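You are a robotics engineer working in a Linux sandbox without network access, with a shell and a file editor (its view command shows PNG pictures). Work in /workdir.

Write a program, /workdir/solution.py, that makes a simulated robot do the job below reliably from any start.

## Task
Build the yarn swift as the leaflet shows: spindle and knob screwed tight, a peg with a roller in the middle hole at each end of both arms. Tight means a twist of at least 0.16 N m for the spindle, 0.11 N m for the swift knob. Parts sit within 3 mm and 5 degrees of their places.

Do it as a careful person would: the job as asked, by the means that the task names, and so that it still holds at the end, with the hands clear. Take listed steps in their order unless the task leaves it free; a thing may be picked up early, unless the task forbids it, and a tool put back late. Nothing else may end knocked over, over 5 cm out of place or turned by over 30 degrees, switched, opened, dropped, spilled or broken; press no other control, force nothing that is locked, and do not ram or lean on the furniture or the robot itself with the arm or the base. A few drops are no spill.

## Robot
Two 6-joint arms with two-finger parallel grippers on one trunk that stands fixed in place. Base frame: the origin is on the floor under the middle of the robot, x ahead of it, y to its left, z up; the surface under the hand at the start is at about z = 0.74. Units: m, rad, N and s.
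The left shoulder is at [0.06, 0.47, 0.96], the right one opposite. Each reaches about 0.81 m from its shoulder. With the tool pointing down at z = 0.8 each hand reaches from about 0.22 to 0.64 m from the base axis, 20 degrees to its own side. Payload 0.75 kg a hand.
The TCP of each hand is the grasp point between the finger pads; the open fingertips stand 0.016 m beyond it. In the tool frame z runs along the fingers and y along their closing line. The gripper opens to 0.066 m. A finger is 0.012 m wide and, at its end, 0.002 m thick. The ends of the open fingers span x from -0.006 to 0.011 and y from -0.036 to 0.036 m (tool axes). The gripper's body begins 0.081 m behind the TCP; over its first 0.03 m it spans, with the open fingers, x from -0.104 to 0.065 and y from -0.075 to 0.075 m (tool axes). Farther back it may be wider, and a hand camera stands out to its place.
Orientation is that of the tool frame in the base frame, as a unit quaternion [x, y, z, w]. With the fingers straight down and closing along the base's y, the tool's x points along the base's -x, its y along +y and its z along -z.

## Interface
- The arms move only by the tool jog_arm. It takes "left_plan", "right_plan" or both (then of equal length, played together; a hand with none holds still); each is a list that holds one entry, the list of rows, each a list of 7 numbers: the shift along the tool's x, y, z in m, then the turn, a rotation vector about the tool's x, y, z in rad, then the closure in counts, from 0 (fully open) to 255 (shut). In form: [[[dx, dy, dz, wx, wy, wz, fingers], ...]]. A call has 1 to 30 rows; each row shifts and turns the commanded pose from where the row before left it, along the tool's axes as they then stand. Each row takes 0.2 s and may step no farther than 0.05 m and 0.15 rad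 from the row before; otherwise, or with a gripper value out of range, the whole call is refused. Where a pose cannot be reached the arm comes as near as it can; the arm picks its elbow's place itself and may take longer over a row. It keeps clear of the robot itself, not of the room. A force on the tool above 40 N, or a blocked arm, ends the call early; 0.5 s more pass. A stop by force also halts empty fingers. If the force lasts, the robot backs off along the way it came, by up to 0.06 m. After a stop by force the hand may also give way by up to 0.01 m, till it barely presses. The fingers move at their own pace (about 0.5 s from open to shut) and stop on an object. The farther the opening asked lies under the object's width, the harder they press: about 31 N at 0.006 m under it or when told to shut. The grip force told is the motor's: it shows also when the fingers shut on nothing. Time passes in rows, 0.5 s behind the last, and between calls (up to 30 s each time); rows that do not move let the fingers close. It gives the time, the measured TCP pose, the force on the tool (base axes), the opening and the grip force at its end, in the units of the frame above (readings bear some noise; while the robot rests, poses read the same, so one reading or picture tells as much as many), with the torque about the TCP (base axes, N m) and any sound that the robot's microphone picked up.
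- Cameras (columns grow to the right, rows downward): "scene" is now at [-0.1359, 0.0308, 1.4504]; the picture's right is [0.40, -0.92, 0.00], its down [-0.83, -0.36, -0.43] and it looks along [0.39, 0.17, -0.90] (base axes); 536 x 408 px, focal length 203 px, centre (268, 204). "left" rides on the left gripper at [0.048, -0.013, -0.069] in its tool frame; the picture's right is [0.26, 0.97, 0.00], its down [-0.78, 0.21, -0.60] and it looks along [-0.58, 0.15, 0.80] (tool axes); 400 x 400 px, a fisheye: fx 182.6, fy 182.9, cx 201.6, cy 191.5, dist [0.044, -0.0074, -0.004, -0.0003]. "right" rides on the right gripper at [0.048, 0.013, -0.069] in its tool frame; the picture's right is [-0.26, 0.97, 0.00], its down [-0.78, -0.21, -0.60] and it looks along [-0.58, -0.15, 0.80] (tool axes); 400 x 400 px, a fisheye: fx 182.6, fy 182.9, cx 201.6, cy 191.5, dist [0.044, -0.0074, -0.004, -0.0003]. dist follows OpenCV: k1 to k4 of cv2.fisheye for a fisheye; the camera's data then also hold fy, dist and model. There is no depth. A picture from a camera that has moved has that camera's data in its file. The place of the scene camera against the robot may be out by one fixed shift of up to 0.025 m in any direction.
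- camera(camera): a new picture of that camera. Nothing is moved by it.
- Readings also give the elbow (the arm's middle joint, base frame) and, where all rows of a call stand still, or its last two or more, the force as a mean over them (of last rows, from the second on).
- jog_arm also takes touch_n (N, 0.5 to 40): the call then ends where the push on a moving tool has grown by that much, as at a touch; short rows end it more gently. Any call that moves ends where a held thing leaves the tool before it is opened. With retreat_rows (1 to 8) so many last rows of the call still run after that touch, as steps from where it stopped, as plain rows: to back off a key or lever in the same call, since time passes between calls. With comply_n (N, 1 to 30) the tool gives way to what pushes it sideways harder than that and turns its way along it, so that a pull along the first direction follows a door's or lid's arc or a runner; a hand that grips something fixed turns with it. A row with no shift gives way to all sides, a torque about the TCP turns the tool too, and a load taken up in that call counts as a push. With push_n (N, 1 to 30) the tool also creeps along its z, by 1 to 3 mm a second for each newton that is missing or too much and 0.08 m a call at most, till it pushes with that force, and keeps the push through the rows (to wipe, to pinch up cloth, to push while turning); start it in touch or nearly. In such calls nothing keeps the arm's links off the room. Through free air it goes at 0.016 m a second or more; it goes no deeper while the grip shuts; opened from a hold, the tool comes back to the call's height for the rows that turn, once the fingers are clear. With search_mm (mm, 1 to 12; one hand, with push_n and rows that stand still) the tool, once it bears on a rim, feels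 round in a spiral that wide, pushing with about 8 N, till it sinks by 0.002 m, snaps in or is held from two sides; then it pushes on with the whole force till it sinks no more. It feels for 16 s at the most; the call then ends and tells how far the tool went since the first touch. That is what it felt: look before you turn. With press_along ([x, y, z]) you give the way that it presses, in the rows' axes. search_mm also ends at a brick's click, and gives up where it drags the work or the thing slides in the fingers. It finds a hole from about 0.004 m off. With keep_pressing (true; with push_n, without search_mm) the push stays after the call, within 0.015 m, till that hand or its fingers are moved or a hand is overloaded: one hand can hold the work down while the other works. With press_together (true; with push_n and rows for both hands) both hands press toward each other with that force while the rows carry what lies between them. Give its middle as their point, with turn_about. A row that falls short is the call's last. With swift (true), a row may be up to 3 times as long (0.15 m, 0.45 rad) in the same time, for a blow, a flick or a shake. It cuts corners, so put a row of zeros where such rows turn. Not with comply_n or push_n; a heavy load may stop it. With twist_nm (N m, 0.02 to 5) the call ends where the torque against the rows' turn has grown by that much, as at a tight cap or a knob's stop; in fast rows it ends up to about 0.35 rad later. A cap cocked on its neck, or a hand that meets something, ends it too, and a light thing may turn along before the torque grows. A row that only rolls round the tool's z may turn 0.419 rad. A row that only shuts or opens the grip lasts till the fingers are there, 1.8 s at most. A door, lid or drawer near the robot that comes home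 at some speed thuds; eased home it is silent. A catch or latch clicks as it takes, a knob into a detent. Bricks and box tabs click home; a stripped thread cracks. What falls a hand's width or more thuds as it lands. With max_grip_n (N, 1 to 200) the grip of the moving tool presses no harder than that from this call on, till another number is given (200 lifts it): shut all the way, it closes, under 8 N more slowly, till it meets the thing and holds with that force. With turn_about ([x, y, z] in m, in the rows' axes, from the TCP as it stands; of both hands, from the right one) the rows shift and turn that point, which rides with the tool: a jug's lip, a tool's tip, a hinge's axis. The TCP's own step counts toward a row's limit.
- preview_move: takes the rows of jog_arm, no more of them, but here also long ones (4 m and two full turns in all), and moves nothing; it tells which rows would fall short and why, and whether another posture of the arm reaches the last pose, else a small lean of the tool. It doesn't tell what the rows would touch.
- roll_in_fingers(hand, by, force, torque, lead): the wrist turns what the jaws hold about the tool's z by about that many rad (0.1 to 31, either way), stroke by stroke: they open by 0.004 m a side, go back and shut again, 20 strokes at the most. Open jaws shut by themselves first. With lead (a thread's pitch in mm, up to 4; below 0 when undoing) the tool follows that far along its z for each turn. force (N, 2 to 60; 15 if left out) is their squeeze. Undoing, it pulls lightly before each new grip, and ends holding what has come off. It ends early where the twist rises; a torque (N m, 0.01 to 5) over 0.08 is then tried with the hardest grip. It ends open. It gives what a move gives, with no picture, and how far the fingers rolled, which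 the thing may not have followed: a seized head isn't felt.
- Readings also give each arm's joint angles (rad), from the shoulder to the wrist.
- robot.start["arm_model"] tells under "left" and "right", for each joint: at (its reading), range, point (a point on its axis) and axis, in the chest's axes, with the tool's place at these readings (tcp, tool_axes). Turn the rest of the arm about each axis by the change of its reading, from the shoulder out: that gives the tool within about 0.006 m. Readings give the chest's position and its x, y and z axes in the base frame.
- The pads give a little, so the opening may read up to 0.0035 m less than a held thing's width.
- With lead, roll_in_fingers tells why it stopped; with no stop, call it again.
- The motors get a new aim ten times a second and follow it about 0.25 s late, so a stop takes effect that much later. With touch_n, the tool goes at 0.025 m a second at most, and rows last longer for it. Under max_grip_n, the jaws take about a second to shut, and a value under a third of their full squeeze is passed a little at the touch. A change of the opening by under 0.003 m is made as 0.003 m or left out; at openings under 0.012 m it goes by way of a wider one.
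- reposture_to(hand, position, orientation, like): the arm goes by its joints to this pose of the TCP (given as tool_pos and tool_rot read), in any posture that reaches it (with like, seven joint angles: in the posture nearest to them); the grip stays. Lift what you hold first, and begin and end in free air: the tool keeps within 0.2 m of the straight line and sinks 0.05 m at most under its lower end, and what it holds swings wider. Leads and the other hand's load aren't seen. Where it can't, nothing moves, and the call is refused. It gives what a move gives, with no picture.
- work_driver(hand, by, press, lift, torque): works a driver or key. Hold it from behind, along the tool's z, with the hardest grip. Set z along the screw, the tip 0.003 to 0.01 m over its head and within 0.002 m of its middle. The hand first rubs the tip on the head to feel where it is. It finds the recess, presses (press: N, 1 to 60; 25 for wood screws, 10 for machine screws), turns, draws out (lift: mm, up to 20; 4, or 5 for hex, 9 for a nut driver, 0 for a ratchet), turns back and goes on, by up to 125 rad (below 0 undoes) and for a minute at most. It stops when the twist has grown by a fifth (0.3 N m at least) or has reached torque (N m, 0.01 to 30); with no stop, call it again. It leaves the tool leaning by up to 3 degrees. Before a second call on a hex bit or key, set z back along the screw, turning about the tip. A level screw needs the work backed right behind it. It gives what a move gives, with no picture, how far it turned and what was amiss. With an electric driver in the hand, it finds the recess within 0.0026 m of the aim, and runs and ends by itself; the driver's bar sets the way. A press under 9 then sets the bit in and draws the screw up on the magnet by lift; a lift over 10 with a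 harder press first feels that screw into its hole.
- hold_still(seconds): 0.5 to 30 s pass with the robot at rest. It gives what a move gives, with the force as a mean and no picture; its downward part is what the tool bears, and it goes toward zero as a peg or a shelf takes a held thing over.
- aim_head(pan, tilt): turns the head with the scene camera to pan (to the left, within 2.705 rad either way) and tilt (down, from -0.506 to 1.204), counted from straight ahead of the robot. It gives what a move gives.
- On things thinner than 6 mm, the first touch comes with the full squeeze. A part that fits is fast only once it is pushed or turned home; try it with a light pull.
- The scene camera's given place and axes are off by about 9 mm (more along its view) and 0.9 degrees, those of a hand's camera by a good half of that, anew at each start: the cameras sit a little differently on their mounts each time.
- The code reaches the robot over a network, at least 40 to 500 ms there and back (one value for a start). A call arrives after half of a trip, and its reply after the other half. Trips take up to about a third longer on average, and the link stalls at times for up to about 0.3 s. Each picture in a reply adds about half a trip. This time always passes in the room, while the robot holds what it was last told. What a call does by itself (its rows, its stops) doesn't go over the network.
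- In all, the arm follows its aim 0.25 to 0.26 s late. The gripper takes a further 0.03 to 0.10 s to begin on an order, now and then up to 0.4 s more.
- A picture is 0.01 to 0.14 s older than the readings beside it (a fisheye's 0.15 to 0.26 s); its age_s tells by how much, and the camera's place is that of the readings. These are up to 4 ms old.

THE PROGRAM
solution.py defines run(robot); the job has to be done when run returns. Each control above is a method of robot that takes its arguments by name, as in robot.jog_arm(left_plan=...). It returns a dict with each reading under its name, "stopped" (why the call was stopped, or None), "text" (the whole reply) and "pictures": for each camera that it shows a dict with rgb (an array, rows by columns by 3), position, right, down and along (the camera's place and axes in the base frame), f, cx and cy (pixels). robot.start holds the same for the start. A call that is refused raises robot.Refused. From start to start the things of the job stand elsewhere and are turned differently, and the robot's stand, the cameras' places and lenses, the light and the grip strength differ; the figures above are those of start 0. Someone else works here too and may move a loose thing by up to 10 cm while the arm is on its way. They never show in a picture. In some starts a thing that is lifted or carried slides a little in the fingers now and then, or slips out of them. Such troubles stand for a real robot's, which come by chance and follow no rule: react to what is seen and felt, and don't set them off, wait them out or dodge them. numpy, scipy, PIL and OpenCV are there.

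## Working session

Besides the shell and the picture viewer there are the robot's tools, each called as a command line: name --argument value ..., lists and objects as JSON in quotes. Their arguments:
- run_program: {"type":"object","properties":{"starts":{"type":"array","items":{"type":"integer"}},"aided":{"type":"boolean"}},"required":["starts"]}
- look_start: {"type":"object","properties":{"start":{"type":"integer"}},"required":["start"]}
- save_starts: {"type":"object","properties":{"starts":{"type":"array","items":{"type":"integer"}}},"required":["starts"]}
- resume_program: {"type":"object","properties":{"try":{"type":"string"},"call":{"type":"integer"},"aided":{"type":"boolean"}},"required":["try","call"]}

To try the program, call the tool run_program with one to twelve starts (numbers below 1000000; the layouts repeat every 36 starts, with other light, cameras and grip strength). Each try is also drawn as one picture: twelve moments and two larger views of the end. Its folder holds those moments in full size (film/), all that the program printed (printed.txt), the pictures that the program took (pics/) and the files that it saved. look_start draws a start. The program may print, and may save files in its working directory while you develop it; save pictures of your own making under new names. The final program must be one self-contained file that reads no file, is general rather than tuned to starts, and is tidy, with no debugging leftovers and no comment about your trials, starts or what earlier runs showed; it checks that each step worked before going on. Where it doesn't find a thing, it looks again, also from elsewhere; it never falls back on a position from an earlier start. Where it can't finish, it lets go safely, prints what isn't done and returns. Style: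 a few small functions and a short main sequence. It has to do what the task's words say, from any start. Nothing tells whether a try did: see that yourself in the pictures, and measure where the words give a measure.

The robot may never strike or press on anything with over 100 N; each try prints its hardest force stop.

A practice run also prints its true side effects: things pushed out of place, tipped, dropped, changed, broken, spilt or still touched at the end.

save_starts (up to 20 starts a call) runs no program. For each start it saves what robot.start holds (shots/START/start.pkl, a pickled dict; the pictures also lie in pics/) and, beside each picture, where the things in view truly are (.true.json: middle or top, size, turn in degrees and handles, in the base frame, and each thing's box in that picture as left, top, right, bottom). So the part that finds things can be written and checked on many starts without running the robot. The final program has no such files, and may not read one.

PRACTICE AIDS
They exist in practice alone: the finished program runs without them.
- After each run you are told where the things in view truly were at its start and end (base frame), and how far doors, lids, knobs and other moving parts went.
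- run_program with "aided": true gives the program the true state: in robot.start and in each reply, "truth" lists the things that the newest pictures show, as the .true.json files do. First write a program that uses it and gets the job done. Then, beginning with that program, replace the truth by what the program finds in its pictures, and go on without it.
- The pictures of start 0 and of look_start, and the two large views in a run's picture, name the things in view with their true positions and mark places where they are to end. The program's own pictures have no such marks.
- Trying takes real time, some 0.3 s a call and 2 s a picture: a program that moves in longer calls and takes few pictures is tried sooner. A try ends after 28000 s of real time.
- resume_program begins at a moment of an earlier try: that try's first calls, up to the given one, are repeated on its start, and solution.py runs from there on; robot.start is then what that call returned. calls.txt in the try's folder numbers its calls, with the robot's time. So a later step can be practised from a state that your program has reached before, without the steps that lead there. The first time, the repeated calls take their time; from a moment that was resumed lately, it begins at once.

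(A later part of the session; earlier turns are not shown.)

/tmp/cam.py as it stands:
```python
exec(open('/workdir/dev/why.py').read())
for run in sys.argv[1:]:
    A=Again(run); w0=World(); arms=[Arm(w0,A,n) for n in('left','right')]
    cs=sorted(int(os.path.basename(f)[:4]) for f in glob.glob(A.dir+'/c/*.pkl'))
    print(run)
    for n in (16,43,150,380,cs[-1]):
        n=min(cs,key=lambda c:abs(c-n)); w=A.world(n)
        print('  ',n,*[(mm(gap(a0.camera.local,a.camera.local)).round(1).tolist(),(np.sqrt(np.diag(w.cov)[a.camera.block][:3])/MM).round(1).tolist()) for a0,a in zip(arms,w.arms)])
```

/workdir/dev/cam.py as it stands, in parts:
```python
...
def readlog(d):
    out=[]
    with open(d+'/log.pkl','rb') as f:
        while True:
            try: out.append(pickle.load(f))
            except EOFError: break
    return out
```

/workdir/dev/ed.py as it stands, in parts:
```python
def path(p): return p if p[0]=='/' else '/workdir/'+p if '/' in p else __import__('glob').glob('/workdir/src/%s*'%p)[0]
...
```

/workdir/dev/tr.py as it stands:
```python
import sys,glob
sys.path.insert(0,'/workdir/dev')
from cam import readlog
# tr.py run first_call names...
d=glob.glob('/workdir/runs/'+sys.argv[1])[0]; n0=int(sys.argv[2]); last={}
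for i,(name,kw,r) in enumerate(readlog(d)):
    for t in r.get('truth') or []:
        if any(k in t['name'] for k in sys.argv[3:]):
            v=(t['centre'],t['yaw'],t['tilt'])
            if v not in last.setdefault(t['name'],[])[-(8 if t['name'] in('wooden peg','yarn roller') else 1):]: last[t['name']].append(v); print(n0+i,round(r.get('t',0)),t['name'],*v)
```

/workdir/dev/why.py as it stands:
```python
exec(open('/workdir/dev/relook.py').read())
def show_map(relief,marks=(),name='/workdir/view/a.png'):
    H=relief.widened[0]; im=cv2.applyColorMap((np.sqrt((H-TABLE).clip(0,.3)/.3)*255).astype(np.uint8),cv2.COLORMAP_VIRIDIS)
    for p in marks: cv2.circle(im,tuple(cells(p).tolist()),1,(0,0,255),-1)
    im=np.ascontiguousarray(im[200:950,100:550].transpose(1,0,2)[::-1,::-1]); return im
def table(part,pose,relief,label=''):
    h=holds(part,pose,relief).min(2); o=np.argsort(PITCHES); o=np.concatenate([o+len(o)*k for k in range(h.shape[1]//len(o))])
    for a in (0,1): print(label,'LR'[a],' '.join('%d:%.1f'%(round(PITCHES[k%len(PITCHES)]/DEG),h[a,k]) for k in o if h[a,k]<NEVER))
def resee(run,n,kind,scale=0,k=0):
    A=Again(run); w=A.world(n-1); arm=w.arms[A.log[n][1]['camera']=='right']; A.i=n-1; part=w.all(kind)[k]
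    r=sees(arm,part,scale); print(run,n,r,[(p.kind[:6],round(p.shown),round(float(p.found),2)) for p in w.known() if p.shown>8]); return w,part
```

```bash
cd /workdir && cat src/b_parts.py; cat dev/m.py; ls runs/052_start2027/ runs/052_start2027/o | head -30
```

```text
# ---------------------------------------------------------------- shapes, in mm

# Red, green and blue of a top face over those of the table; then the shade of a side face.
COLOURS = dict(
    walnut=(.80, .57, .44, .45), pale=(1.53, 1.14, .76, .53), red=(1.3, .66, .47, .48),
    black=(.55, .48, .44, .42), white=(1.72, 1.5, 1.35, .48), green=(.65, .97, .55, .46),
    yellow=(1.72, 1.37, .44, .57), brass=(1.3, .95, .4, .55), steel=(1.15, 1., .92, .7),
    peg=(1.5, 1.1, .72, .72), rack=(1.19, .79, .48, .55), finger=(.3, .27, .25, .9))


class Solid:
    """A convex body with its faces and with sample points along its edges."""

    def __init__(self, corners, colour, shade=1.0, step=1.5):
        self.corners = corners = np.array(corners, float) * MM
        self.colour = np.array(COLOURS[colour]) * [shade, shade, shade, 1]
        self.shiny = colour == "steel"
        hull = ConvexHull(corners)
        self.planes = np.unique(hull.equations.round(7), axis=0)
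        normals, edges, long = hull.equations[:, :3], [], []
        for i, k in np.ndindex(hull.neighbors.shape):
            j = hull.neighbors[i, k]
            a, b = corners[np.delete(hull.simplices[i], k)]
            length = norm(b - a)
            if j > i and normals[i] @ normals[j] < .9995 and length > .3 * MM:
                n = int(np.ceil(length / (step * MM)))
                edges += [(a + (b - a) * (m + .5) / n, (b - a) / n, normals[i], normals[j]) for m in range(n)]
                long += [length > 90 * MM] * n
        self.edges, self.long = np.array(edges), np.array(long)


def box(xs, ys, zs, colour, **more):
    return Solid(list(itertools.product(xs, ys, zs)), colour, **more)


def circles(profile, x=0):
    angles = np.arange(32) * np.pi / 16
    return [(x + d / 2 * np.cos(a), d / 2 * np.sin(a), z) for d, z in profile for a in angles]


def lathe(profile, colour, **more):
    """A round body from (diameter, height) pairs."""
    return Solid(circles(profile), colour, **more)


def rod(diameter, low, high, colour, **more):
    return lathe([(diameter, low), (diameter, high)], colour, **more)


class Bore(Solid):
    """A dark upright hole, or the paler lip around one."""

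    def __init__(self, diameter, low, high, colour, x=0, lip=False):
        super().__init__(circles([(diameter, low), (diameter, high)], x), colour, shade=.65 if lip else .33)
        self.radius, self.ends = diameter / 2 * MM, np.array([(x, 0, low), (x, 0, high)]) * MM
        self.through = not (x or lip)
        heights = self.edges[:, 0, 2] / MM
        rim = (heights > high - .01) | (heights < low + .01) & self.through
        self.edges, self.long = self.edges[rim], self.long[rim]
        self.edges[:, 2], self.edges[:, 3] = Z, -Z


def chamfered_bore(low, high, colour, diameter=10.8, lip=1.):
    return [Bore(diameter + 2 * lip, high - lip, high, colour, lip=True), Bore(diameter, low + lip, high - lip, colour)]


def bar(length, colour, notch_up, peg_holes=()):
    def level(z):
        return z if notch_up else 20 - z

    end = length / 2
    cheek = [(14.3, 10), (14.3, 18.5), (15.8, 20), (end, 20), (end, 10)]
    return [box((-end, end), (-14, 14), (level(0), 10), colour),
            *[Solid([(side * x, y, level(z)) for x, z in cheek for y in (-14, 14)], colour) for side in (-1, 1)],
            *([Bore(10.8, 1, 9, colour)] if notch_up else chamfered_bore(10, 20, colour)),
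            *[Bore(10.4, 5, 19, colour, side * x) for x in peg_holes for side in (-1, 1)]]


def fingers(opening):
    """The two fingers in the tool frame."""
    shape = [(-1.4, 0, 16.9), (8.5, 0, 16.9), (-1.4, 1.6, 16.9), (8.5, 1.6, 16.9),
             (-29.4, 7.8, -60), (23.5, 7.8, -60), (-29.4, 20, -60), (23.5, 36, -60)]
    return [Solid([(x, side * (opening / MM / 2 + y), z) for x, y, z in shape], "finger") for side in (-1, 1)]


def knuckles(opening):
    """The bulges at the fingers' roots, which also hide part of the picture."""
    shape = [(x, y, z) for x, z in ((13, -16), (33, -45), (33, -75), (0, -75)) for y in (5, 45)]
    return [Solid([(x, side * (opening / MM / 2 + y), z) for x, y, z in shape], "finger", step=99) for side in (-1, 1)]


BASE, FOOT, SPINDLE, SLEEVE, THRUST = "swift base", "cross foot", "spindle", "riser sleeve", "thrust washer"
PALE, RED, WASHER, KNOB = "pale arm", "red arm", "top washer", "swift knob"
PEG, ROLLER, RACK = "wooden peg", "yarn roller", "peg block"
BARS = (BASE, FOOT, PALE, RED)
OBLONG = (*BARS, RACK)
RACK_HOLES = (-45, 0, 45, 90, -90)  # the last one is the spindle's
SHAPES = {
    BASE: bar(260, "walnut", True),
    FOOT: bar(260, "walnut", False),
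    PALE: bar(390, "pale", True, (120, 150, 180)),
    RED: bar(390, "red", False, (120, 150, 180)),
    SPINDLE: [rod(28, 18, 34, "brass"), lathe([(6, 3), (7.6, 4), (7.6, 18)], "steel"), rod(10, 34, 89.3, "steel"),
              lathe([(7.6, 89.3), (7.6, 103), (5.6, 104)], "steel")],
    SLEEVE: [rod(26, 0, 20, "black"), *chamfered_bore(0, 20, "black")],
    THRUST: [rod(44, 0, 8, "white"), Bore(11, 1, 7, "white")],
    WASHER: [rod(26, 0, 8, "green"), *chamfered_bore(0, 8, "green")],
    KNOB: [lathe([(34, 0), (34, 12.5), (32.5, 15), (25, 20)], "walnut", shade=1.1)],
    PEG: [lathe([(7.5, 0), (9.9, 1.5), (9.9, 83.5), (7.5, 85)], "peg")],
    ROLLER: [lathe([(21, 45), (32, 48), (32, 50)], "yellow"), rod(21, 5, 45, "yellow"),
             lathe([(32, 0), (32, 2), (21, 5)], "yellow"), *chamfered_bore(0, 50, "yellow", 11, 1.4)],
    RACK: [box((-110, 110), (-30, 30), (0, 22), "rack")],
}


class Body:
    """Solids that move as one."""

    parent, missing, built_in = None, False, False

    def __init__(self, solids, pose=None):
        self.solids = solids
        corners = np.vstack([solid.corners for solid in solids])
        self.low, self.high = corners.min(0), corners.max(0)
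        self.bounds = np.c_[np.vstack([np.eye(3), -np.eye(3)]), np.r_[-self.high, self.low]]
        if pose is not None:
            self.pose = pose


PALM = box((-104, 65), (-75, 75), (-240, -66), "finger", step=999)
PLATE = Body([box((-240, 183), (-600, 600), (770, 832), "black", step=999)], np.eye(4))
MOUNTS = Body([box((-100, 170), (y - 110, y + 110), (832, 1050), "black", step=999) for y in (-470, 470)], np.eye(4))


import cv2,numpy as np,sys
ims=[]
w=int(sys.argv[2])
for a in sys.argv[3:]:
    s,n,x,y,h=a.split(':'); x,y,h=int(x),int(y),int(h)
    d='/tmp/re' if s=='re' else 'runs/%03d_start%s'%(int(s.split('_')[0]),s.split('_')[1])
    im=cv2.imread('%s/o/%04d.jpg'%(d,int(n)))[3*(y-h):3*(y+h),3*(x-h):3*(x+h)]
    im=cv2.resize(im,(w,w),interpolation=cv2.INTER_CUBIC); cv2.putText(im,s+' '+n,(4,18),0,.6,(0,255,255),2); ims.append(im)
c=int(sys.argv[1])
while len(ims)%c: ims.append(ims[0]*0)
import time; name='view/m%d.png'%(time.time()%1e5); print(name)
cv2.imwrite(name,np.vstack([np.hstack(ims[i:i+c]) for i in range(0,len(ims),c)]))
runs/052_start2027/:
c
calls.txt
film
film.png
log.pkl
log.txt
o
pics
printed.txt
solution.py

runs/052_start2027/o:
0007.jpg
0014.jpg
0019.jpg
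0021.jpg
0023.jpg
0025.jpg
0027.jpg
0029.jpg
0031.jpg
0033.jpg
0036.jpg
0038.jpg
0040.jpg
0042.jpg
0044.jpg
0049.jpg
0052.jpg
```

```bash
cd /workdir && python3 dev/tr.py 052_start2027 0 "swift knob" | cut -c1-160 | head -70; ls runs/052_start2027/o | awk '{n=substr($1,1,4)+0} n>660&&n<840' | tr '\n' ' '; python3 dev/tr.py 052_start2027 640 "spindle" | tail -8
```

```text
665 0 swift knob [0.271, -0.019, 0.75] -152.0 0
669 1062 swift knob [0.279, 0.035, 0.75] -147.0 0
693 1119 swift knob [0.278, 0.036, 0.783] -147.0 1
695 1125 swift knob [0.406, 0.471, 0.794] -141.0 3
696 0 swift knob [0.406, 0.471, 0.793] -141.0 3
697 1128 swift knob [0.407, 0.469, 0.772] -141.0 3
698 0 swift knob [0.407, 0.468, 0.772] -141.0 3
699 1130 swift knob [0.404, 0.474, 0.762] -141.0 2
700 1131 swift knob [0.405, 0.473, 0.757] -140.0 2
701 1132 swift knob [0.406, 0.472, 0.757] -141.0 2
702 1133 swift knob [0.403, 0.472, 0.756] -141.0 1
703 1134 swift knob [0.404, 0.468, 0.75] -141.0 0
715 1154 swift knob [0.405, 0.468, 0.75] -141.0 0
716 1156 swift knob [0.403, 0.467, 0.781] -141.0 1
717 0 swift knob [0.403, 0.467, 0.782] -141.0 1
718 1162 swift knob [0.413, 0.14, 0.885] -35.0 105
721 0 swift knob [0.413, 0.144, 0.862] -62.0 82
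722 1169 swift knob [0.409, 0.139, 0.864] -81.0 62
723 0 swift knob [0.41, 0.139, 0.864] -81.0 62
724 1171 swift knob [0.405, 0.136, 0.855] -84.0 59
725 1172 swift knob [0.405, 0.136, 0.851] -84.0 59
726 1174 swift knob [0.406, 0.136, 0.851] -93.0 52
727 1175 swift knob [0.406, 0.138, 0.85] -114.0 47
728 1177 swift knob [0.407, 0.139, 0.849] -119.0 37
741 1199 swift knob [0.406, 0.14, 0.879] -117.0 42
743 1202 swift knob [0.413, 0.142, 0.886] -123.0 37
745 1205 swift knob [0.414, 0.141, 0.863] -123.0 38
746 0 swift knob [0.414, 0.141, 0.862] -123.0 38
747 1208 swift knob [0.411, 0.14, 0.859] -123.0 37
749 1211 swift knob [0.412, 0.138, 0.857] -128.0 37
750 1216 swift knob [0.406, 0.138, 0.852] -122.0 41
751 1218 swift knob [0.409, 0.137, 0.85] -121.0 42
752 1219 swift knob [0.408, 0.137, 0.849] -122.0 42
754 1222 swift knob [0.407, 0.138, 0.849] -122.0 41
766 1238 swift knob [0.402, 0.136, 0.849] -26.0 92
767 1239 swift knob [0.389, 0.137, 0.84] 6.0 102
768 1240 swift knob [0.29, 0.096, 0.756] 143.0 127
769 1243 swift knob [0.294, 0.113, 0.75] 132.0 180
786 0 swift knob [0.406, 0.47, 0.789] -81.0 173
787 1280 swift knob [0.406, 0.47, 0.766] -81.0 173
789 1282 swift knob [0.405, 0.472, 0.757] -81.0 173
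790 1283 swift knob [0.406, 0.473, 0.753] -81.0 173
791 1284 swift knob [0.405, 0.473, 0.753] -81.0 173
792 1285 swift knob [0.405, 0.473, 0.752] -81.0 173
793 1286 swift knob [0.405, 0.473, 0.75] -81.0 180
805 1308 swift knob [0.405, 0.474, 0.75] -81.0 180
806 1310 swift knob [0.404, 0.474, 0.783] -82.0 180
808 1313 swift knob [0.402, 0.474, 0.751] -82.0 179
809 1314 swift knob [0.402, 0.474, 0.75] -82.0 179
810 1315 swift knob [0.402, 0.474, 0.75] -82.0 180
824 1335 swift knob [0.401, 0.474, 0.783] -82.0 179
825 0 swift knob [0.4, 0.474, 0.783] -82.0 179
826 1339 swift knob [0.413, 0.146, 0.887] -78.0 179
828 1342 swift knob [0.414, 0.147, 0.861] -77.0 180
830 1345 swift knob [0.411, 0.145, 0.856] -77.0 180
832 1348 swift knob [0.413, 0.146, 0.856] -77.0 180
833 0 swift knob [0.412, 0.146, 0.855] -77.0 180
834 1350 swift knob [0.413, 0.145, 0.855] -77.0 179
835 1356 swift knob [0.412, 0.146, 0.855] -77.0 179
836 1361 swift knob [0.412, 0.145, 0.855] -77.0 179
837 1366 swift knob [0.412, 0.145, 0.855] -77.0 180
838 1368 swift knob [0.411, 0.145, 0.875] -76.0 179
840 1371 swift knob [0.41, 0.144, 0.864] -77.0 179
842 1374 swift knob [0.41, 0.147, 0.856] -77.0 179
844 1377 swift knob [0.412, 0.147, 0.856] -77.0 179
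846 1380 swift knob [0.412, 0.145, 0.855] -77.0 179
847 0 swift knob [0.411, 0.145, 0.855] -77.0 179
848 1382 swift knob [0.413, 0.145, 0.855] -76.0 179
849 1388 swift knob [0.411, 0.146, 0.855] -76.0 180
851 1399 swift knob [0.411, 0.146, 0.855] -75.0 180
0664.jpg 0668.jpg 0671.jpg 0675.jpg 0677.jpg 0681.jpg 0685.jpg 0688.jpg 0694.jpg 0696.jpg 0698.jpg 0705.jpg 0708.jpg 0711.jpg 0717.jpg 0719.jpg 0721.jpg 0723.jpg 0730.jpg 0733.jpg 0736.jpg 0742.jpg 0744.jpg 0746.jpg 0748.jpg 0756.jpg 0759.jpg 0762.jpg 0771.jpg 0774.jpg 0777.jpg 0783.jpg 0786.jpg 0788.jpg 0795.jpg 0798.jpg 0801.jpg 0807.jpg 0812.jpg 0816.jpg 0819.jpg 0825.jpg 0827.jpg 0829.jpg 0831.jpg 0833.jpg 0839.jpg 1612 1680 spindle [0.414, 0.145, 0.794] -169.0 1
1613 1686 spindle [0.413, 0.145, 0.794] -169.0 0
1626 1713 spindle [0.414, 0.144, 0.794] -169.0 1
1627 1718 spindle [0.413, 0.145, 0.794] -169.0 0
1640 1745 spindle [0.414, 0.145, 0.794] -169.0 1
1641 1750 spindle [0.413, 0.145, 0.794] -169.0 0
1652 1774 spindle [0.414, 0.144, 0.794] -169.0 1
1653 1780 spindle [0.413, 0.145, 0.794] -169.0 0
```

```bash
cd /workdir && cat src/g_find.py; H=30 W=200 dev/l 52 2027 671 688 "xxx"; python3 dev/m.py 3 500 052_2027:681:200:200:200 052_2027:685:200:200:100 052_2027:688:200:200:100 052_2027:705:200:200:100 052_2027:774:200:200:100 052_2027:819:200:200:100
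```

```text
# ---------------------------------------------------------------- finding parts

STRIDE = 3 * MM  # of the maps in which parts are sought


def unexplained(view, bodies):
    """A mask of the pixels that show neither the robot nor one of these bodies."""
    pixels = np.mgrid[:400:2, :400:2].T.reshape(-1, 2) + .5
    clear = view.inside(pixels) & (cast(view, pixels, [PLATE, *view.hands, *bodies])[1] < 0)
    return cv2.resize(clear.reshape(200, 200).astype(np.float32), (400, 400))


def footprints(part, pose):
    """Masks, seen from above, of a part's first solid, of all of it and of a band around it."""
    half = int(norm(part.high - part.low) / 2 / STRIDE) + 6
    masks = np.zeros((len(part.solids), 2 * half + 1, 2 * half + 1), np.float32)
    for mask, solid in zip(masks, part.solids):
        corners = (apply(pose, solid.corners)[:, :2] * .95 / STRIDE + half).round().astype(np.int32)
        cv2.fillConvexPoly(mask, cv2.convexHull(corners), 1)
    whole = masks.max(0)
    return masks[0], whole, cv2.dilate(whole, disc(5 * CELL)) - cv2.dilate(whole, disc(2 * CELL))


def sightings(view, part, clear, needed):
    """Poses on the table, the likeliest first, where a patch of the part's colour has its size."""
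    colour, bare = part.solids[0].colour[:3], bareness(view.image)
    hue_leeway = .07 + .25 * norm(unit(colour) - unit(np.ones(3)))
    coloured = np.max([resemblance(view.image, look, hue_leeway, .48) for look in view.looks(colour)], 0)
    uneven = cv2.morphologyEx(np.log(view.image.mean(2) + .05), cv2.MORPH_GRADIENT, np.ones((3, 3)))
    layers = np.dstack([coloured, 1 - bare * np.interp(uneven, (.08, .2), (1, 0)), bare]) * clear[..., None]
    layers[..., 1:] += .5 - .5 * clear[..., None]
    ground = view.camera.pose[:2, 3] + STRIDE * np.mgrid[-150:151, -150:151].T
    near = norm(ground - view.camera.pose[:2, 3], axis=2) < .3
    found = []
    for lying, yaws in postures(part):
        top = apply(resting(part, np.zeros(2), 0., lying), part.solids[0].corners)[:, 2].max() - lying * part.high[0]
        maps = view.sample(view.project(np.dstack([ground, np.full(near.shape, top)])), layers)
        for yaw in yaws:
            masks = footprints(part, resting(part, np.zeros(2), yaw, lying))
            if maps[..., 0].sum() < .5 * masks[0].sum():
                break
            score = near * np.prod([cv2.filter2D(maps[..., k], -1, mask / mask.sum()) for k, mask in enumerate(masks)], 0)
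            for _ in range(2):
                spot = ground.reshape(-1, 2)[score.argmax()]
                found.append((score.max(), resting(part, spot, yaw, lying)))
                score[norm(ground - spot, axis=2) < .03] = 0
    found.sort(key=lambda sighting: -sighting[0])
    DEV.scores = [round(float(s), 2) for s, _ in found[:3]]  #dev
    return [pose for score, pose in found[:3] if score > needed]


def postures(part):
    """The ways in which a part can rest: whether it lies on its side, and the headings that look different."""
    if part.kind in OBLONG:
        return [(False, np.arange(0, 180, 4) * DEG)]
    return [(False, [0.])] * (part.kind not in (SPINDLE, PEG)) + [(True, np.arange(0, 360, 15) * DEG)] * (part.kind == SPINDLE or part.handled)


def distinctness(view, part, others):
    """How far (0 to 1) the picture has the part's colours within its outline and bare table around it."""
    corners = view.project(apply(part.pose, lattice(part.low, part.high, .05))).round().astype(int)
    (left, top), (right, bottom) = (corners.min(0) - 8).clip(0, 390), (corners.max(0) + 8).clip(10, 400)
    pixels = np.mgrid[left:right, top:bottom].T
    _, owner, colour = cast(view, np.vstack(pixels), [part, *others, PLATE, *view.hands])
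    owner = np.where(view.inside(pixels), owner.reshape(pixels.shape[:2]), 99)
    seen, own = view.sample(pixels), (owner == 0).astype(np.uint8)
    core = cv2.distanceTransform(own, cv2.DIST_L2, 3).clip(1, 2) - 1
    band = (cv2.distanceTransform(1 - own, cv2.DIST_L2, 3) < 6) & (owner != 0)
    open_ = band & (cv2.distanceTransform((owner < 0).astype(np.uint8), cv2.DIST_L2, 3) > 2)
    hidden = band & (owner > len(others)) & (part.kind not in OBLONG)
    alike = norm(unit(seen) - unit(view.looks(colour.reshape(seen.shape))), axis=3).min(0) < .14
    within = (core * alike * (1 - resemblance(seen, np.full(3, .9), .04, .3))).sum() / (core.sum() + 1)
    around = ((bareness(seen) * open_).sum() + 20) / (open_.sum() + .5 * hidden.sum() + 20)
    DEV.shares = np.round([within, around], 2).tolist()  #dev
    return min(within, around)


def free_holes(rack, parts):
    """The places in the peg block in which none of these parts stands."""
    return [at(4, 0, x) for x in RACK_HOLES
            if all(norm(gap(rack.pose @ at(4, 0, x), part.pose)[:3]) > .01 for part in parts if part is not rack)]


def whereabouts(view, part, others, needed):
    """Where a part may be, and how surely: in the block, on the table, about its seat, or askew on another part."""
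    rack, seat = part.world.all(RACK)[0], part.seat
    if part.kind in (PEG, SPINDLE) and rack.shown and not rack.missing:
        for hole in free_holes(rack, others):
            yield rack, rack.pose @ hole, spread(.2, .2, .2, .7, .7, 0)
    poses = sightings(view, part, unexplained(view, others), needed - (.3 if part.kind in (*OBLONG, SPINDLE) else .4))
    for pose in poses:
        yield None, pose, ON_TABLE * 4 if pose[2, 2] > .7 else spread(4, 4, 4, 4, 4, 8)
    if part.handled and seat.parent and not part.built_in:
        for share, lean in ((0, 3), (.45, 3), (.9, 14)):
            yield seat.parent, seat.over(seat.pose, share * seat.entry), spread(1, 1, 6, lean, lean, 3)
    if part.handled and part.kind in BARS:
        for pose in poses:
            yield None, frame(.014 * unit(gap(pose, view.camera.pose)[:3])) @ pose, spread(4, 4, 5, 10, 10, 4)


def spot(view, part, needed):
    """Seeks a part in the picture, and takes its place from there if outline and colours fit."""
    world = part.world
    others = [other for other in world.known(but=part.family()) if not other.missing]
    for parent, pose, doubt in whereabouts(view, part, others, needed):
        memory = world.memory()
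        part.put(parent, pose, doubt)
        if parent is None:
            part.tie_to(view.camera)
        DEV.shares = None  #dev
        fits = part in world.fit(view, [part], needed - .15 * (part.kind in OBLONG))
        confirmed = fits and (parent or part.shown > 15 and distinctness(view, part, others) > needed)
        if fits: say('SPOT', part.kind, DEV.scores, part.shown, part.found, (part.centre / MM).round(), DEV.shares, confirmed)  #dev
        if confirmed:
            for member in part.family():
                member.missing = part.kind == RACK and member is not part
            return
        world.recall(memory)


LOOKALIKES = {KNOB: OBLONG, SPINDLE: (ROLLER, RACK), PEG: (RACK, PALE)}


def spot_missing(view, world, needed):
    """Seeks the parts that are missing or fit badly, the large ones first, but none while one that looks like it is missing."""
    for part in sorted(world.parts, key=lambda part: -np.prod(part.high - part.low) * (part.kind not in LOOKALIKES)):
        doubtful = part.missing or part.shown > 25 and part.found < .6 and not part.handled
        if doubtful and not any(other.missing and other.kind in LOOKALIKES.get(part.kind, ()) for other in world.parts):
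            spot(view, part, needed)


def tell_apart(view, pair):
    """Weighs which of two bars of one length has its notch up, and swaps their names if need be."""
    world = pair[0].world
    for part, other in (pair, pair[::-1]):
        for sign, solids in ((1, part.solids), (-1, other.solids)):
            edges = outline(view, [Body(solids, part.pose)], world.known(but=[part]))
            edges = edges[abs(edges["local"][:, 0]) < .02]
            if len(edges) and part.found > .5 and not part.missing:
                part.votes += sign * edges["weight"] @ (match(view, edges, edges["pixel"], 1)[1] - .5)
    say('VOTES', [round(float(part.votes)) for part in pair], pair[0].kind)  #dev
    if pair[0].votes + pair[1].votes < 0 and not any(part.parent for part in pair):
        for part, kind in zip(pair, [part.kind for part in pair[::-1]]):
            part.kind, part.solids, part.votes = kind, SHAPES[kind], -part.votes


def map_table(view, world):
    """Notes where the table is bare; what else stands on it counts as high, and the wide leaflet as leaning back."""
    ground = np.dstack([CORNER + CELL * np.mgrid[:GRID[1], :GRID[0]].T, np.full(GRID, TABLE)])
    near = norm(ground - view.camera.pose[:3, 3], axis=2) < .6
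    world.bare += near * view.sample(view.project(ground), bareness(view.image) * unexplained(view, []))
    bare = cv2.morphologyEx((world.bare > .9).astype(np.uint8), cv2.MORPH_OPEN, disc(8 * MM))
    bare |= cv2.dilate((heights_of(world.known()) > TABLE + MM).astype(np.uint8), disc(8 * MM))
    bare = cv2.morphologyEx(bare, cv2.MORPH_CLOSE, disc(.02))
    rim = max(cv2.findContours(bare, cv2.RETR_EXTERNAL, cv2.CHAIN_APPROX_SIMPLE)[0], key=cv2.contourArea)
    table = cv2.fillConvexPoly(np.zeros_like(bare), cv2.convexHull(rim), 1)
    standing = cv2.morphologyEx(table & ~bare, cv2.MORPH_OPEN, disc(.02)) * (ground[..., 0] > .4)
    inward = cv2.distanceTransform(standing, cv2.DIST_L2, 5) * CELL
    leaflet = cv2.distanceTransform((inward < .07).astype(np.uint8), cv2.DIST_L2, 5) * CELL < .11
    heights = np.where(leaflet, (.02 + 2 * inward).clip(0, .3), .2) * standing
    world.backdrop = (TABLE + heights + 2 * MM * (1 - (table & bare))).astype(np.float32)


[671 1065] SEEN base:81/0.97 foot:15/0.98 pale:224/0.93 red:70/0.73 washer:10/0.00 knob:78/0.00 roller:48/0.66 block:46/0.93 peg:9/0.92 roller:74/0.66 peg:20/0.91
[671 1065] SEEN base:82/0.97 foot:15/0.98 pale:221/0.95 red:70/0.77 washer:10/0.00 knob:78/0.00 roller:46/0.65 block:46/0.92 peg:10/0.85 roller:74/0.69 peg:19/0.97
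[671 1065] SEEN base:81/0.97 foot:15/0.98 pale:221/0.95 red:70/0.78 washer:11/0.00 knob:34/0.33 roller:47/0.69 block:47/0.93 peg:9/0.85 roller:73/0.68 peg:20/0.97
[671 1065] NOT SEEN swift knob 34.143 [0.0, 0.0, 0.0]
[671 1065] TROUBLE the swift knob is not where it was thought to be
[672 1067] MISSING ['swift knob']
[675 1070] SEEN base:83/0.85 foot:141/1.00 pale:323/0.96 red:275/0.99 washer:36/0.71 knob:44/0.00 roller:99/0.90 roller:83/0.93 roller:29/0.93 roller:110/0.96
[675 1070] VOTES [84, 147] swift base
[675 1070] VOTES [97, 82] pale arm
[675 1070] MISSING ['swift knob']
[677 1075] SEEN foot:132/0.97 pale:322/0.97 red:183/1.00 knob:31/0.00 roller:96/0.86 roller:107/0.88
[677 1075] VOTES [84, 147] swift base
[677 1075] VOTES [97, 82] pale arm
[677 1075] MISSING ['swift knob']
[681 1091] SEEN base:85/0.71 foot:82/0.94 pale:224/0.97 red:194/0.92 spindle:11/0.73 washer:29/0.87 knob:27/0.00 roller:46/0.93 block:191/0.95 peg:18/1.00 roller:114/0.94 roller:103/0.85 peg:19/0.99 r
[681 1091] SPOT swift knob [0.64, 0.63, 0.61] 34.09 0.808 [287. 28. 755.] [0.99, 0.95] True
[681 1091] VOTES [82, 148] swift base
[681 1091] VOTES [99, 85] pale arm
[681 1091] route swift knob 4.467 stop 29 left pitch -90.0 width 34.0
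[685 1106] SEEN base:106/0.98 foot:91/0.99 pale:220/0.95 red:146/0.95 knob:73/0.61 roller:171/0.77 block:56/0.96 roller:34/0.60 peg:12/0.79
[686 1109] approach [-2.3 -0.8 2.7 -0.1 -0. 0.2]
[687 1111] approach [1.3 -0.4 -0.8 -0.2 -0.4 0.1]
[688 1111] SEEN base:107/0.97 foot:82/1.00 pale:219/0.97 red:76/0.80 knob:86/0.67 roller:193/0.60 block:13/0.87 peg:23/0.75
view/m83026.png
```

View /workdir/view/m83026.png

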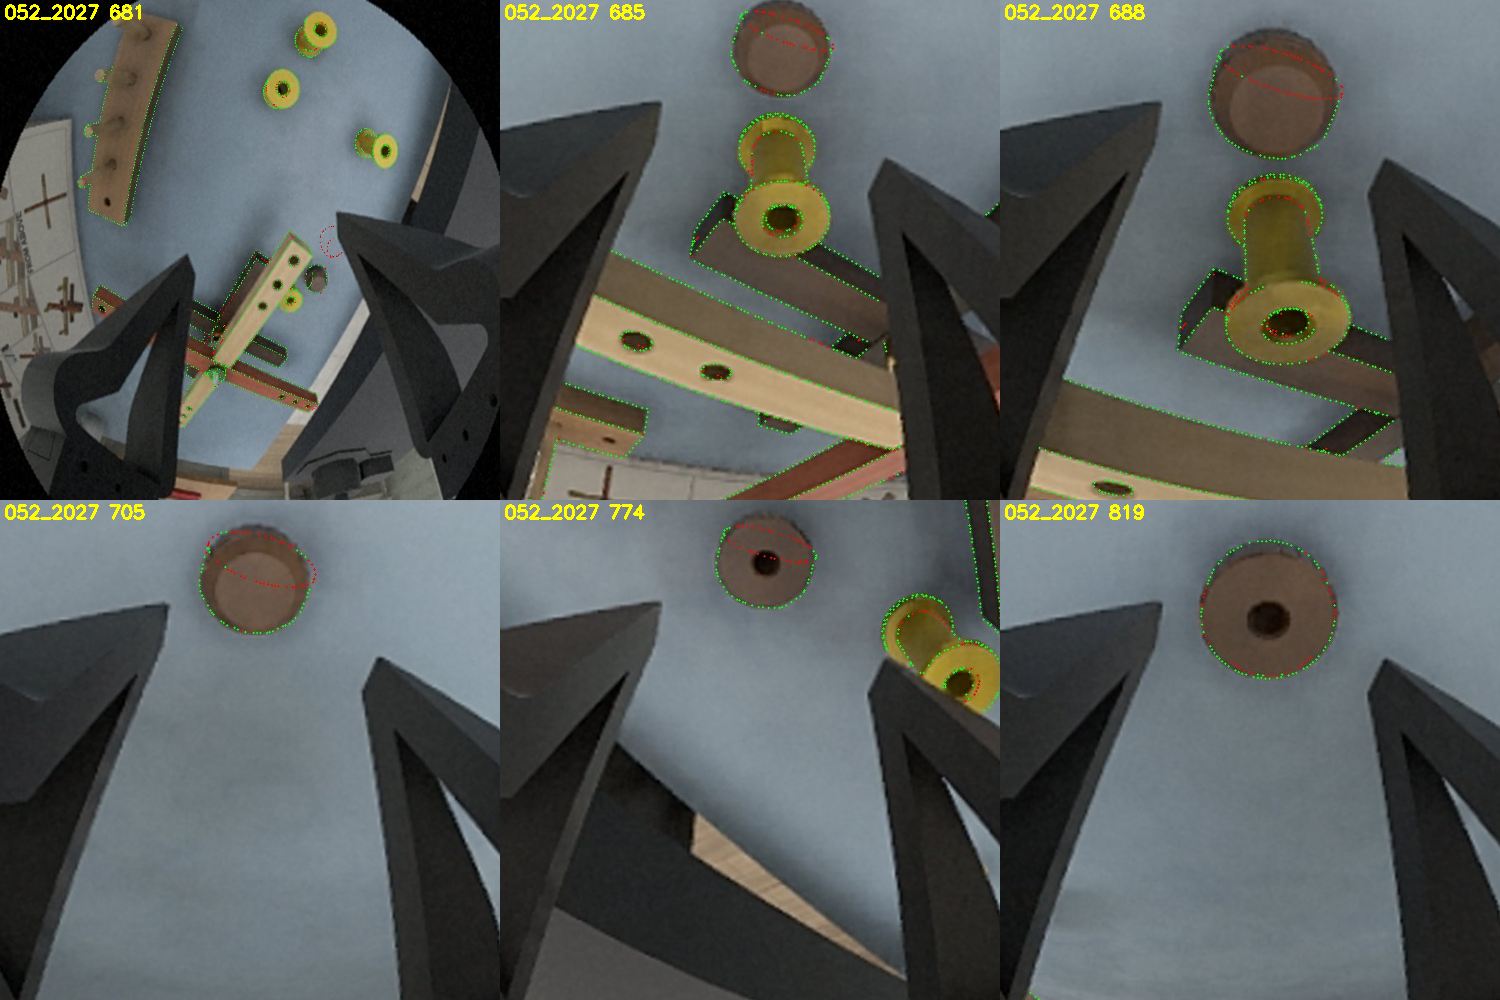

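```bash
cd /workdir && cat src/f_plan.py
```

```text
# ---------------------------------------------------------------- room to move

CELL, CORNER, GRID = 2 * MM, np.array([-.1, -.9]), (1050, 550)
DOWN = turned(Y, np.pi)


def cells(points):
    return ((points[..., :2] - CORNER) / CELL).round().astype(int).clip(0, np.array(GRID[::-1]) - 1)


def disc(radius):
    return cv2.getStructuringElement(cv2.MORPH_ELLIPSE, (2 * round(radius / CELL) + 1,) * 2)


def heights_of(bodies):
    """A map of how high these bodies stand."""
    heights = np.full(GRID, TABLE, np.float32)
    solids = [apply(body.pose, solid.corners) for body in bodies for solid in body.solids]
    for corners in sorted(solids, key=lambda corners: corners[:, 2].max()):
        cv2.fillConvexPoly(heights, cv2.convexHull(cells(corners).astype(np.int32)), corners[:, 2].max())
    return heights


class Relief:
    """The heights of all that stands in the way of a hand."""

    def __init__(self, world, but=(), more=()):
        self.widened = {0: np.maximum(world.backdrop, heights_of([PLATE, MOUNTS, *world.known(but), *more]))}

    def room(self, points, margin):
        """How far the lowest of these points is above all that stands within the margin."""
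        if margin not in self.widened:
            self.widened[margin] = cv2.dilate(self.widened[0], disc(margin))
        column, row = np.moveaxis(cells(points), -1, 0)
        return (points[..., 2] - self.widened[margin][row, column]).min(-1)

    def bare_under(self, body, poses, margin):
        """Whether the table is free under a body in each of these poses."""
        points = apply(poses, lattice(body.low, body.high, .02))
        return self.room(points * (1, 1, 0) + (TABLE + MM) * Z, margin) > 0


def lattice(low, high, spacing):
    counts = np.ceil(np.subtract(high, low) / spacing).astype(int) + 1
    return np.array(list(itertools.product(*map(np.linspace, low, high, counts))))


def finger_points(opening):
    ends = np.array([solid.corners for solid in fingers(opening)]).reshape(2, 2, 2, 2, 3)
    along, across = np.array([0, .06, .13, .2, .3, .42, .55, .7, .85, 1, 1.15]), np.linspace(0, 1, 5)
    return np.einsum("ai,bj,faybk->fyijk", [1 - along, along], [1 - across, across], ends).reshape(-1, 3)


HOUSING = np.vstack([lattice((-104, -75, -81), (65, 75, -81), 22), lattice((-104, -75, -150), (65, 75, -115), 45),
                     lattice((35, -28, -66), (62, 28, -66), 28), lattice((-45, -45, -240), (45, 45, -190), 45)]) * MM


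def way_to(arm, goal, obstacles=()):
    """Joint angles that take the hand up, over all that is in the way, and down to a pose; none if it is blocked."""
    load, start = arm.load, arm.pose
    relief = Relief(arm.world, load.family() if load else (), obstacles)
    points = np.vstack([HOUSING, finger_points(arm.opening)[::4]])
    if load:
        points = np.vstack([points, apply(load.local, lattice(load.low, load.high, .03))])
    elbow = np.clip(min(arm.joints[2], arm.joints_for(goal)[2]), LOWEST[2], .7)
    unsure = any(part.missing for part in arm.world.parts)
    for margin, level, bow in itertools.product((.02, .004), np.arange(.9 if unsure else .78, 1.1, .02), (0, -.06, .06, -.12)):
        tops = [raised(pose, max(0, level - pose[2, 3])) for pose in (start, goal)]
        first, last = arm.joints_for(np.array(tops), elbow).clip(LOWEST, HIGHEST)
        middle = backward(arm.side, frame(bow * X) @ forward(arm.side, (first + last) / 2)[0], elbow)
        share = np.linspace(0, 1, int(max(abs(last - first).max() / .12, norm(gap(*tops)[:3]) / .03)) + 2)[:, None]
        across = (first + share * (last - first) + share * (1 - share) * (4 * middle - 2 * (first + last))).clip(LOWEST, HIGHEST)
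        if relief.room(apply(arm.pose_at(across), points), margin).min() > .018:
            up, down = (arm.joints_for(between(*ends, .025), elbow) for ends in ((start, tops[0]), (tops[1], goal)))
            return np.vstack([up, across[1:], down]).clip(LOWEST, HIGHEST)
    return []


def travel(arm, goal):
    if not len(way := way_to(arm, goal)):
        raise Trouble("no free way for the hand")
    arm.run(way)


# ---------------------------------------------------------------- choosing grasps

TIP = np.array([3.5, 0, 16.9]) * MM
PITCHES = np.array([0, *[sign * angle for angle in (10, 20, 28, 35, 45, 55, 65, 78, 90, 102, 115, 125, 135, 150, 165)
                         for sign in (1, -1)], 180]) * DEG
NEVER = 1e3


class Hold:
    """Where the pads take a part, how far the fingertips go beyond, its width there, and the prices of some pitches."""

    def __init__(self, along, height, bite, width, prices=((0, 0),)):
        self.point, self.bite, self.width = np.array([along, 0, height]) * MM, bite * MM, width * MM
        self.prices = np.interp(PITCHES / DEG, *zip(*prices))[:, None]


HARD_TO_SEE = (-102, 2), (-90, 0), (-20, 0), (10, .5), (90, .5), (102, 2)
BY_THE_STUB = Hold(0, 8, 4, 8, ((-102, 1.2), (-101, NEVER), (101, NEVER), (102, 1.2)))
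HOLDS = {
    **dict.fromkeys(BARS, [Hold(33, 10, 5, 28)]), SPINDLE: [Hold(0, 26, 6, 28), BY_THE_STUB], SLEEVE: [Hold(0, 10, 6, 26)],
    THRUST: [Hold(0, 5, 4, 44)], WASHER: [Hold(0, 5, 4, 26)], KNOB: [Hold(0, 9, 6, 34)], RACK: [Hold(0, 18, 8, 60)],
    PEG: [Hold(0, 58, 7, 10, HARD_TO_SEE)], ROLLER: [Hold(0, 49, 9, 32, HARD_TO_SEE)]}


def twins(part, pose):
    """The poses in which the part looks and fits the same."""
    if part.kind in OBLONG:
        return pose @ turned(Z, [0, np.pi] if part.kind in BARS else [0])
    level = np.arctan2(pose[2, 1], pose[2, 0]) if abs(pose[2, 2]) < .7 else 0
    poses = pose @ turned(Z, level + np.arange(24) * 15 * DEG)
    return poses if part.kind in (SPINDLE, KNOB) else np.vstack([poses, poses @ raised(DOWN, part.high[2])])


def tool_on(hold, poses, pitch):
    """The tool's poses for holding a part that has these poses, drawn back so that the fingertips clear the table."""
    tools = poses @ frame(hold.point) @ turned(Y, pitch) @ DOWN @ frame(hold.bite * Z - TIP)
    tips = np.vstack([solid.corners[:4] for solid in fingers(hold.width + 10 * MM)])
    low = (TABLE + MM - apply(tools, tips)[..., 2].min(-1)) / np.maximum(-tools[..., 2, 2], .1)
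    return tools @ frame(np.multiply.outer(low.clip(0, hold.bite), -Z))


def strain(arm, tools, opening, relief):
    """How awkward these poses of the tool are: tilted, near a joint's limit or close to things."""
    cost, some = np.full(tools.shape[:-2], NEVER), tools[..., 2, 2] < -.3
    some[some] = leeway(backward(arm.side, tools[some])) > -.1
    if some.any():
        joints = arm.joints_for(tools[some])
        lifted = arm.joints_for(raised(tools[some], .09))
        free = np.min([leeway(joints), (joints[:, 2] - LOWEST[2]) / 2.5, (lifted[:, 2] - LOWEST[2]) / 2 + .04], 0)
        cost[some] = (2 * np.arccos(-tools[some, 2, 2].clip(-1, 1)) ** 2 + .03 * joints[:, 5] ** 2
                      + np.interp(free, (.02, .07, .3), (5, 1, 0), left=NEVER))
    tips = finger_points(opening)
    for points, beside, below, price in ((tips, 0, -3, NEVER), (HOUSING, 4, 0, NEVER), (tips, 2, 0, 4), (HOUSING, 10, 4, 4),
                                         (tips, 6, 0, .6), (HOUSING, 20, 12, .6), (tips, 10, 0, .3)):
        some = cost < NEVER
        cost[some] += price * (relief.room(apply(tools[some], points), beside * MM) < below * MM)
    return cost


def holds(part, pose, relief):
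    """The strain of holding a part in this pose, for each arm, each hold at each pitch, and each twin pose."""
    poses = twins(part, pose)
    return np.hstack([[strain(arm, tool_on(hold, poses, PITCHES[:, None]), hold.width + 14 * MM, relief) + hold.prices
                       for arm in part.world.arms] for hold in HOLDS[part.kind]])


def resting(part, spot, yaw=0., lying=False):
    """The pose of a part that stands or lies on the table with its middle over this spot."""
    pose = turned(Z, yaw) @ turned(Y, (98 if part.kind == SPINDLE else 90) * DEG * lying)
    corners = apply(pose, np.vstack([solid.corners for solid in part.solids]))
    return frame([*(spot[:2] - apply(pose, (part.low + part.high) / 2)[:2]), TABLE - corners[:, 2].min()]) @ pose


def free_places(part, relief, middle, count, yaw=0., lying=False):
    """Poses of a part on bare table, well apart, near this middle and if possible with room around."""
    spots = lattice((.24, -.45), (.58, .85), .012)
    poses = frame(np.c_[spots, np.zeros(len(spots))]) @ resting(part, np.zeros(2), yaw, lying)
    cost, found = norm((spots - middle[:2]) * [.6, 1], axis=1), []
    for margin, price in ((.01, NEVER), (.02, .06), (.035, .04)):
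        cost[cost < NEVER] += price * ~relief.bare_under(part, poses[cost < NEVER], margin)
    while len(found) < count and cost.min() < NEVER:
        found.append(poses[cost.argmin()])
        cost[norm(spots - spots[cost.argmin()], axis=1) < .06] = NEVER
    return found


def stopovers(part, relief):
    """Poses on the table in which a part could be set down and taken anew."""
    stands = part.kind not in (SPINDLE, PEG)
    lies = part.kind not in OBLONG and (part.pose[2, 2] < .7 or not stands)
    stops = []
    for middle in np.array([(.32, 0), (.36, .45), (.36, -.25)]):
        stops += free_places(part, relief, middle, stands * (4 if middle[1] else 7))
        for yaw in np.arange(8 if lies or part.kind in OBLONG else 0) * np.pi / 4:
            stops += free_places(part, relief, middle, 2, yaw, lies)
    return stops


def route(part, goal, without=()):
    """The easiest way to bring a part to a goal, if need be setting it down to change hand or grasp.

    Gives the strain and the first leg: the arm, the hold, the tool's pose on the part and the stopover, if any.
    """
    world = part.world
    relief = Relief(world, but=[*part.family(), *without])
    first, last = holds(part, part.pose, relief), holds(part, goal, relief).min(2)
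    first += world.random.random(first.shape) * max(part.mishaps - 1, 0)  # what keeps failing is tried another way
    stops = [None] + (stopovers(part, relief) if (first.min(2) + last).min() > 2 else [])
    ends = [last] + [holds(part, stop, relief).min(2) + .7 for stop in stops[1:]]
    ends = np.array(ends)
    onward = np.r_[0, [NEVER] * (len(ends) - 1)]
    for _ in range(2):
        onward = np.minimum(onward, ((ends[:, None] + ends).min((2, 3)) + onward).min(1))
    total = first + (ends + onward[:, None, None])[..., None]
    stop, arm, way, twin = np.unravel_index(total.argmin(), total.shape)
    hold, pitch = HOLDS[part.kind][way // len(PITCHES)], PITCHES[way % len(PITCHES)]
    grasp = inv(part.pose) @ tool_on(hold, twins(part, part.pose)[twin], pitch)
    say('route', part.kind, total.min(), 'stop', stop, world.arms[arm].name, 'pitch', pitch / DEG, 'width', hold.width / MM)  #dev
    return total.min(), world.arms[arm], hold, grasp, stops[stop]
```

```bash
cd /workdir && H=45 W=170 dev/l 52 2025 355 500 | grep -v "at grasp\|WEAK\|LINE UP"; python3 dev/tr.py 052_start2025 0 "leaflet" | cut -c1-160 | head -20; cat dev/tr.py
```

```text
[361 655] GRIP thrust washer 42.6
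[366 663] CALL jog_arm {} stopped in row 4 (right hand): the held thing left the tool; the commanded pose is now the measured one 
[366 663] TROUBLE stopped in row 4 (right hand): the held thing left the tool; the commanded pose is now the measured one
[370 669] MISSING ['thrust washer']
[374 679] route thrust washer 0.0 stop 0 left pitch 180.0 width 44.0
[384 697] GRIP thrust washer 40.3
[393 711] sink 0 45.283 [0.8 0.7 -0. 0.4 0.2 -0.2] [0. -0.7 2. ]
[394 713] sink 0 36.431 [1.1 0. -0. -0. 0.1 -0. ] [-0.8 -0.3 0.8]
[395 714] sink 0 35.013 [2.1 -0.6 0. -0. 0. 0.1] [-1. 1.6 13.4]
[399 718] PLACED thrust washer [-0.5 0.3 0.5 -0.6 -0.9 0.2]
[399 718] CHECKPOINT done thrust washer
[399 718] ASIDE top washer 9.382 15 1.701
[399 718] route top washer 2.525 stop 0 right pitch -28.0 width 26.0
[410 741] GRIP top washer 24.7
[417 754] sink 0 5.565 [1.7 1.1 -0. 0.2 -0.5 0.1] [-0.3 -0.4 0.5]
[418 755] sink 0 -0.229 [1.5 0.8 -0. 0.2 -0.5 -0. ] [0.3 0.2 1.3]
[423 760] PLACED top washer [-0.1 -2.2 -0. -0. 0. -0.1]
[423 760] CHECKPOINT done top washer
[423 760] ASIDE swift knob 3.578 15 0.108
[423 760] route swift knob 0.133 stop 0 right pitch 0.0 width 34.0
[433 777] GRIP swift knob 30.7
[439 787] SHIFTED swift knob 93.793 [0.0, 0.59]
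[440 789] sink 0 0.21 [-0.7 0.5 -0. -0.3 0.1 0.1] [-1.4 -1.4 10.5]
[445 794] PLACED swift knob [-0.8 0.1 -0. -0. 0. 0.1]
[445 794] CHECKPOINT done swift knob
import sys,glob
sys.path.insert(0,'/workdir/dev')
from cam import readlog
# tr.py run first_call names...
d=glob.glob('/workdir/runs/'+sys.argv[1])[0]; n0=int(sys.argv[2]); last={}
for i,(name,kw,r) in enumerate(readlog(d)):
    for t in r.get('truth') or []:
        if any(k in t['name'] for k in sys.argv[3:]):
            v=(t['centre'],t['yaw'],t['tilt'])
            if v not in last.setdefault(t['name'],[])[-(8 if t['name'] in('wooden peg','yarn roller') else 1):]: last[t['name']].append(v); print(n0+i,round(r.get('t',0)),t['name'],*v)
```

```bash
cd /workdir && H=45 W=170 dev/l 52 2025 445 560 | grep -v "at grasp\|WEAK\|LINE UP"; python3 - <<'E'
import sys; sys.path.insert(0,'dev')
from cam import readlog
names=set()
for n,kw,r in readlog('runs/052_start2025'):
    for t in r.get('truth') or []: names.add(t['name'])
print(names)
E
python3 dev/tr.py 052_start2025 0 "peg block" "pale" "leaf" "instr"| cut -c1-160 | head -30
```

```text
[445 794] PLACED swift knob [-0.8 0.1 -0. -0. 0. 0.1]
[445 794] CHECKPOINT done swift knob
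[445 794] route pale arm 0.03 stop 0 left pitch 0.0 width 28.0
[456 816] GRIP pale arm 27.3
[465 834] sink 0 38.63 [1.1 2. -0. 0.1 0.4 -0. ] [-2.5 2.4 -0.1]
[466 835] sink 0 31.534 [2.1 0.7 -0. 0.2 0.3 -0. ] [0.8 0.2 2.2]
[467 837] sink 0 30.952 [3.3 0.3 -0. 0. -0.4 0.1] [-0.4 1. 12. ]
[471 841] SHIFTED pale arm 385.668 [0.0, 0.62]
[471 841] PLACED pale arm [-0.8 -0.1 21.5 -13. 5.7 1.3]
[471 841] MISSING ['yarn roller']
[475 851] MISSING ['yarn roller']
[477 856] MISSING ['peg block', 'yarn roller']
[479 860] MISSING ['peg block', 'yarn roller']
[481 865] MISSING ['peg block', 'yarn roller']
[483 870] MISSING ['yarn roller']
[485 876] MISSING ['yarn roller']
[487 880] MISSING ['yarn roller']
[491 890] MISSING ['yarn roller']
[493 896] MISSING ['yarn roller']
[495 901] MISSING ['yarn roller']
[497 906] MISSING ['yarn roller']
[499 911] MISSING ['yarn roller']
[501 915] MISSING ['yarn roller']
[503 920] MISSING ['yarn roller']
[505 923] MISSING ['yarn roller']
[507 928] MISSING ['yarn roller']
[509 933] MISSING ['yarn roller']
[511 938] MISSING ['yarn roller']
[514 947] MISSING ['yarn roller']
[516 951] MISSING ['peg block', 'yarn roller']
[518 956] MISSING ['peg block', 'yarn roller']
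[520 960] MISSING ['peg block', 'yarn roller']
[522 965] MISSING ['peg block', 'yarn roller']
[524 970] MISSING ['yarn roller']
[526 975] MISSING ['yarn roller']
[528 979] MISSING ['yarn roller']
[531 988] MISSING ['yarn roller']
[533 993] MISSING ['yarn roller', 'yarn roller']
[535 999] MISSING ['yarn roller', 'yarn roller']
{'top washer', 'pale arm', 'yarn roller', 'wooden peg', 'riser sleeve', 'cross foot', 'swift base', 'thrust washer', 'red arm', 'spindle', 'swift knob'}
0 0 pale arm [0.566, 0.436, 0.75] -1.0 0
457 819 pale arm [0.565, 0.436, 0.781] -1.0 0
458 0 pale arm [0.564, 0.436, 0.781] -1.0 0
459 825 pale arm [0.402, 0.167, 0.894] -104.0 0
460 0 pale arm [0.401, 0.167, 0.893] -104.0 0
461 828 pale arm [0.398, 0.164, 0.869] -107.0 2
462 0 pale arm [0.398, 0.164, 0.868] -107.0 2
463 831 pale arm [0.398, 0.168, 0.86] -107.0 3
465 834 pale arm [0.399, 0.17, 0.851] -107.0 4
466 835 pale arm [0.4, 0.168, 0.843] -107.0 6
467 837 pale arm [0.401, 0.168, 0.843] -107.0 5
468 838 pale arm [0.4, 0.169, 0.843] -107.0 4
469 839 pale arm [0.399, 0.169, 0.836] -105.0 14
```

```bash
cd /workdir && ls runs/052_start2025/o | awk '{n=substr($1,1,4)+0} n>340&&n<490' | tr '\n' ' '; python3 dev/tr.py 052_start2025 0 "yarn roller" "peg" | cut -c1-160 | head -30;  python3 dev/m.py 4 400 052_2025:399:200:200:200 052_2025:423:200:200:200 052_2025:445:200:200:200 052_2025:458:200:200:200 052_2025:460:200:200:200 052_2025:464:200:200:200 052_2025:471:200:200:200 052_2025:477:200:200:200
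```

```text
0350.jpg 0354.jpg 0357.jpg 0363.jpg 0365.jpg 0374.jpg 0377.jpg 0380.jpg 0386.jpg 0388.jpg 0390.jpg 0392.jpg 0399.jpg 0403.jpg 0406.jpg 0412.jpg 0414.jpg 0416.jpg 0423.jpg 0426.jpg 0429.jpg 0435.jpg 0437.jpg 0439.jpg 0445.jpg 0449.jpg 0452.jpg 0458.jpg 0460.jpg 0462.jpg 0464.jpg 0471.jpg 0475.jpg 0477.jpg 0479.jpg 0481.jpg 0483.jpg 0485.jpg 0487.jpg 0 0 wooden peg [0.531, -0.113, 0.786] -90.0 0
0 0 yarn roller [0.381, -0.035, 0.765] -157.0 0
0 0 wooden peg [0.531, -0.158, 0.786] -90.0 0
0 0 yarn roller [0.515, -0.008, 0.765] -84.0 0
0 0 wooden peg [0.531, -0.203, 0.786] -90.0 0
0 0 yarn roller [0.422, -0.203, 0.765] -109.0 0
0 0 wooden peg [0.531, -0.248, 0.786] -90.0 0
0 0 yarn roller [0.456, -0.297, 0.765] -65.0 0
128 262 wooden peg [0.531, -0.114, 0.786] -90.0 0
128 262 wooden peg [0.531, -0.159, 0.786] -90.0 0
128 262 wooden peg [0.531, -0.204, 0.786] -90.0 0
128 262 wooden peg [0.531, -0.249, 0.786] -90.0 0
459 825 wooden peg [0.528, -0.117, 0.786] -87.0 6
459 825 wooden peg [0.53, -0.159, 0.786] -90.0 0
461 828 wooden peg [0.527, -0.116, 0.786] -86.0 6
463 831 wooden peg [0.527, -0.116, 0.786] -85.0 6
464 0 wooden peg [0.527, -0.116, 0.786] -84.0 6
464 0 wooden peg [0.53, -0.204, 0.786] -90.0 0
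465 834 wooden peg [0.528, -0.117, 0.786] -84.0 5
466 835 wooden peg [0.529, -0.117, 0.786] -83.0 5
466 835 wooden peg [0.531, -0.249, 0.786] -90.0 0
467 837 wooden peg [0.53, -0.117, 0.786] -83.0 4
467 837 wooden peg [0.53, -0.159, 0.786] -90.0 0
468 838 wooden peg [0.529, -0.116, 0.786] -83.0 4
469 839 wooden peg [0.529, -0.117, 0.786] -83.0 4
view/m83268.png
```

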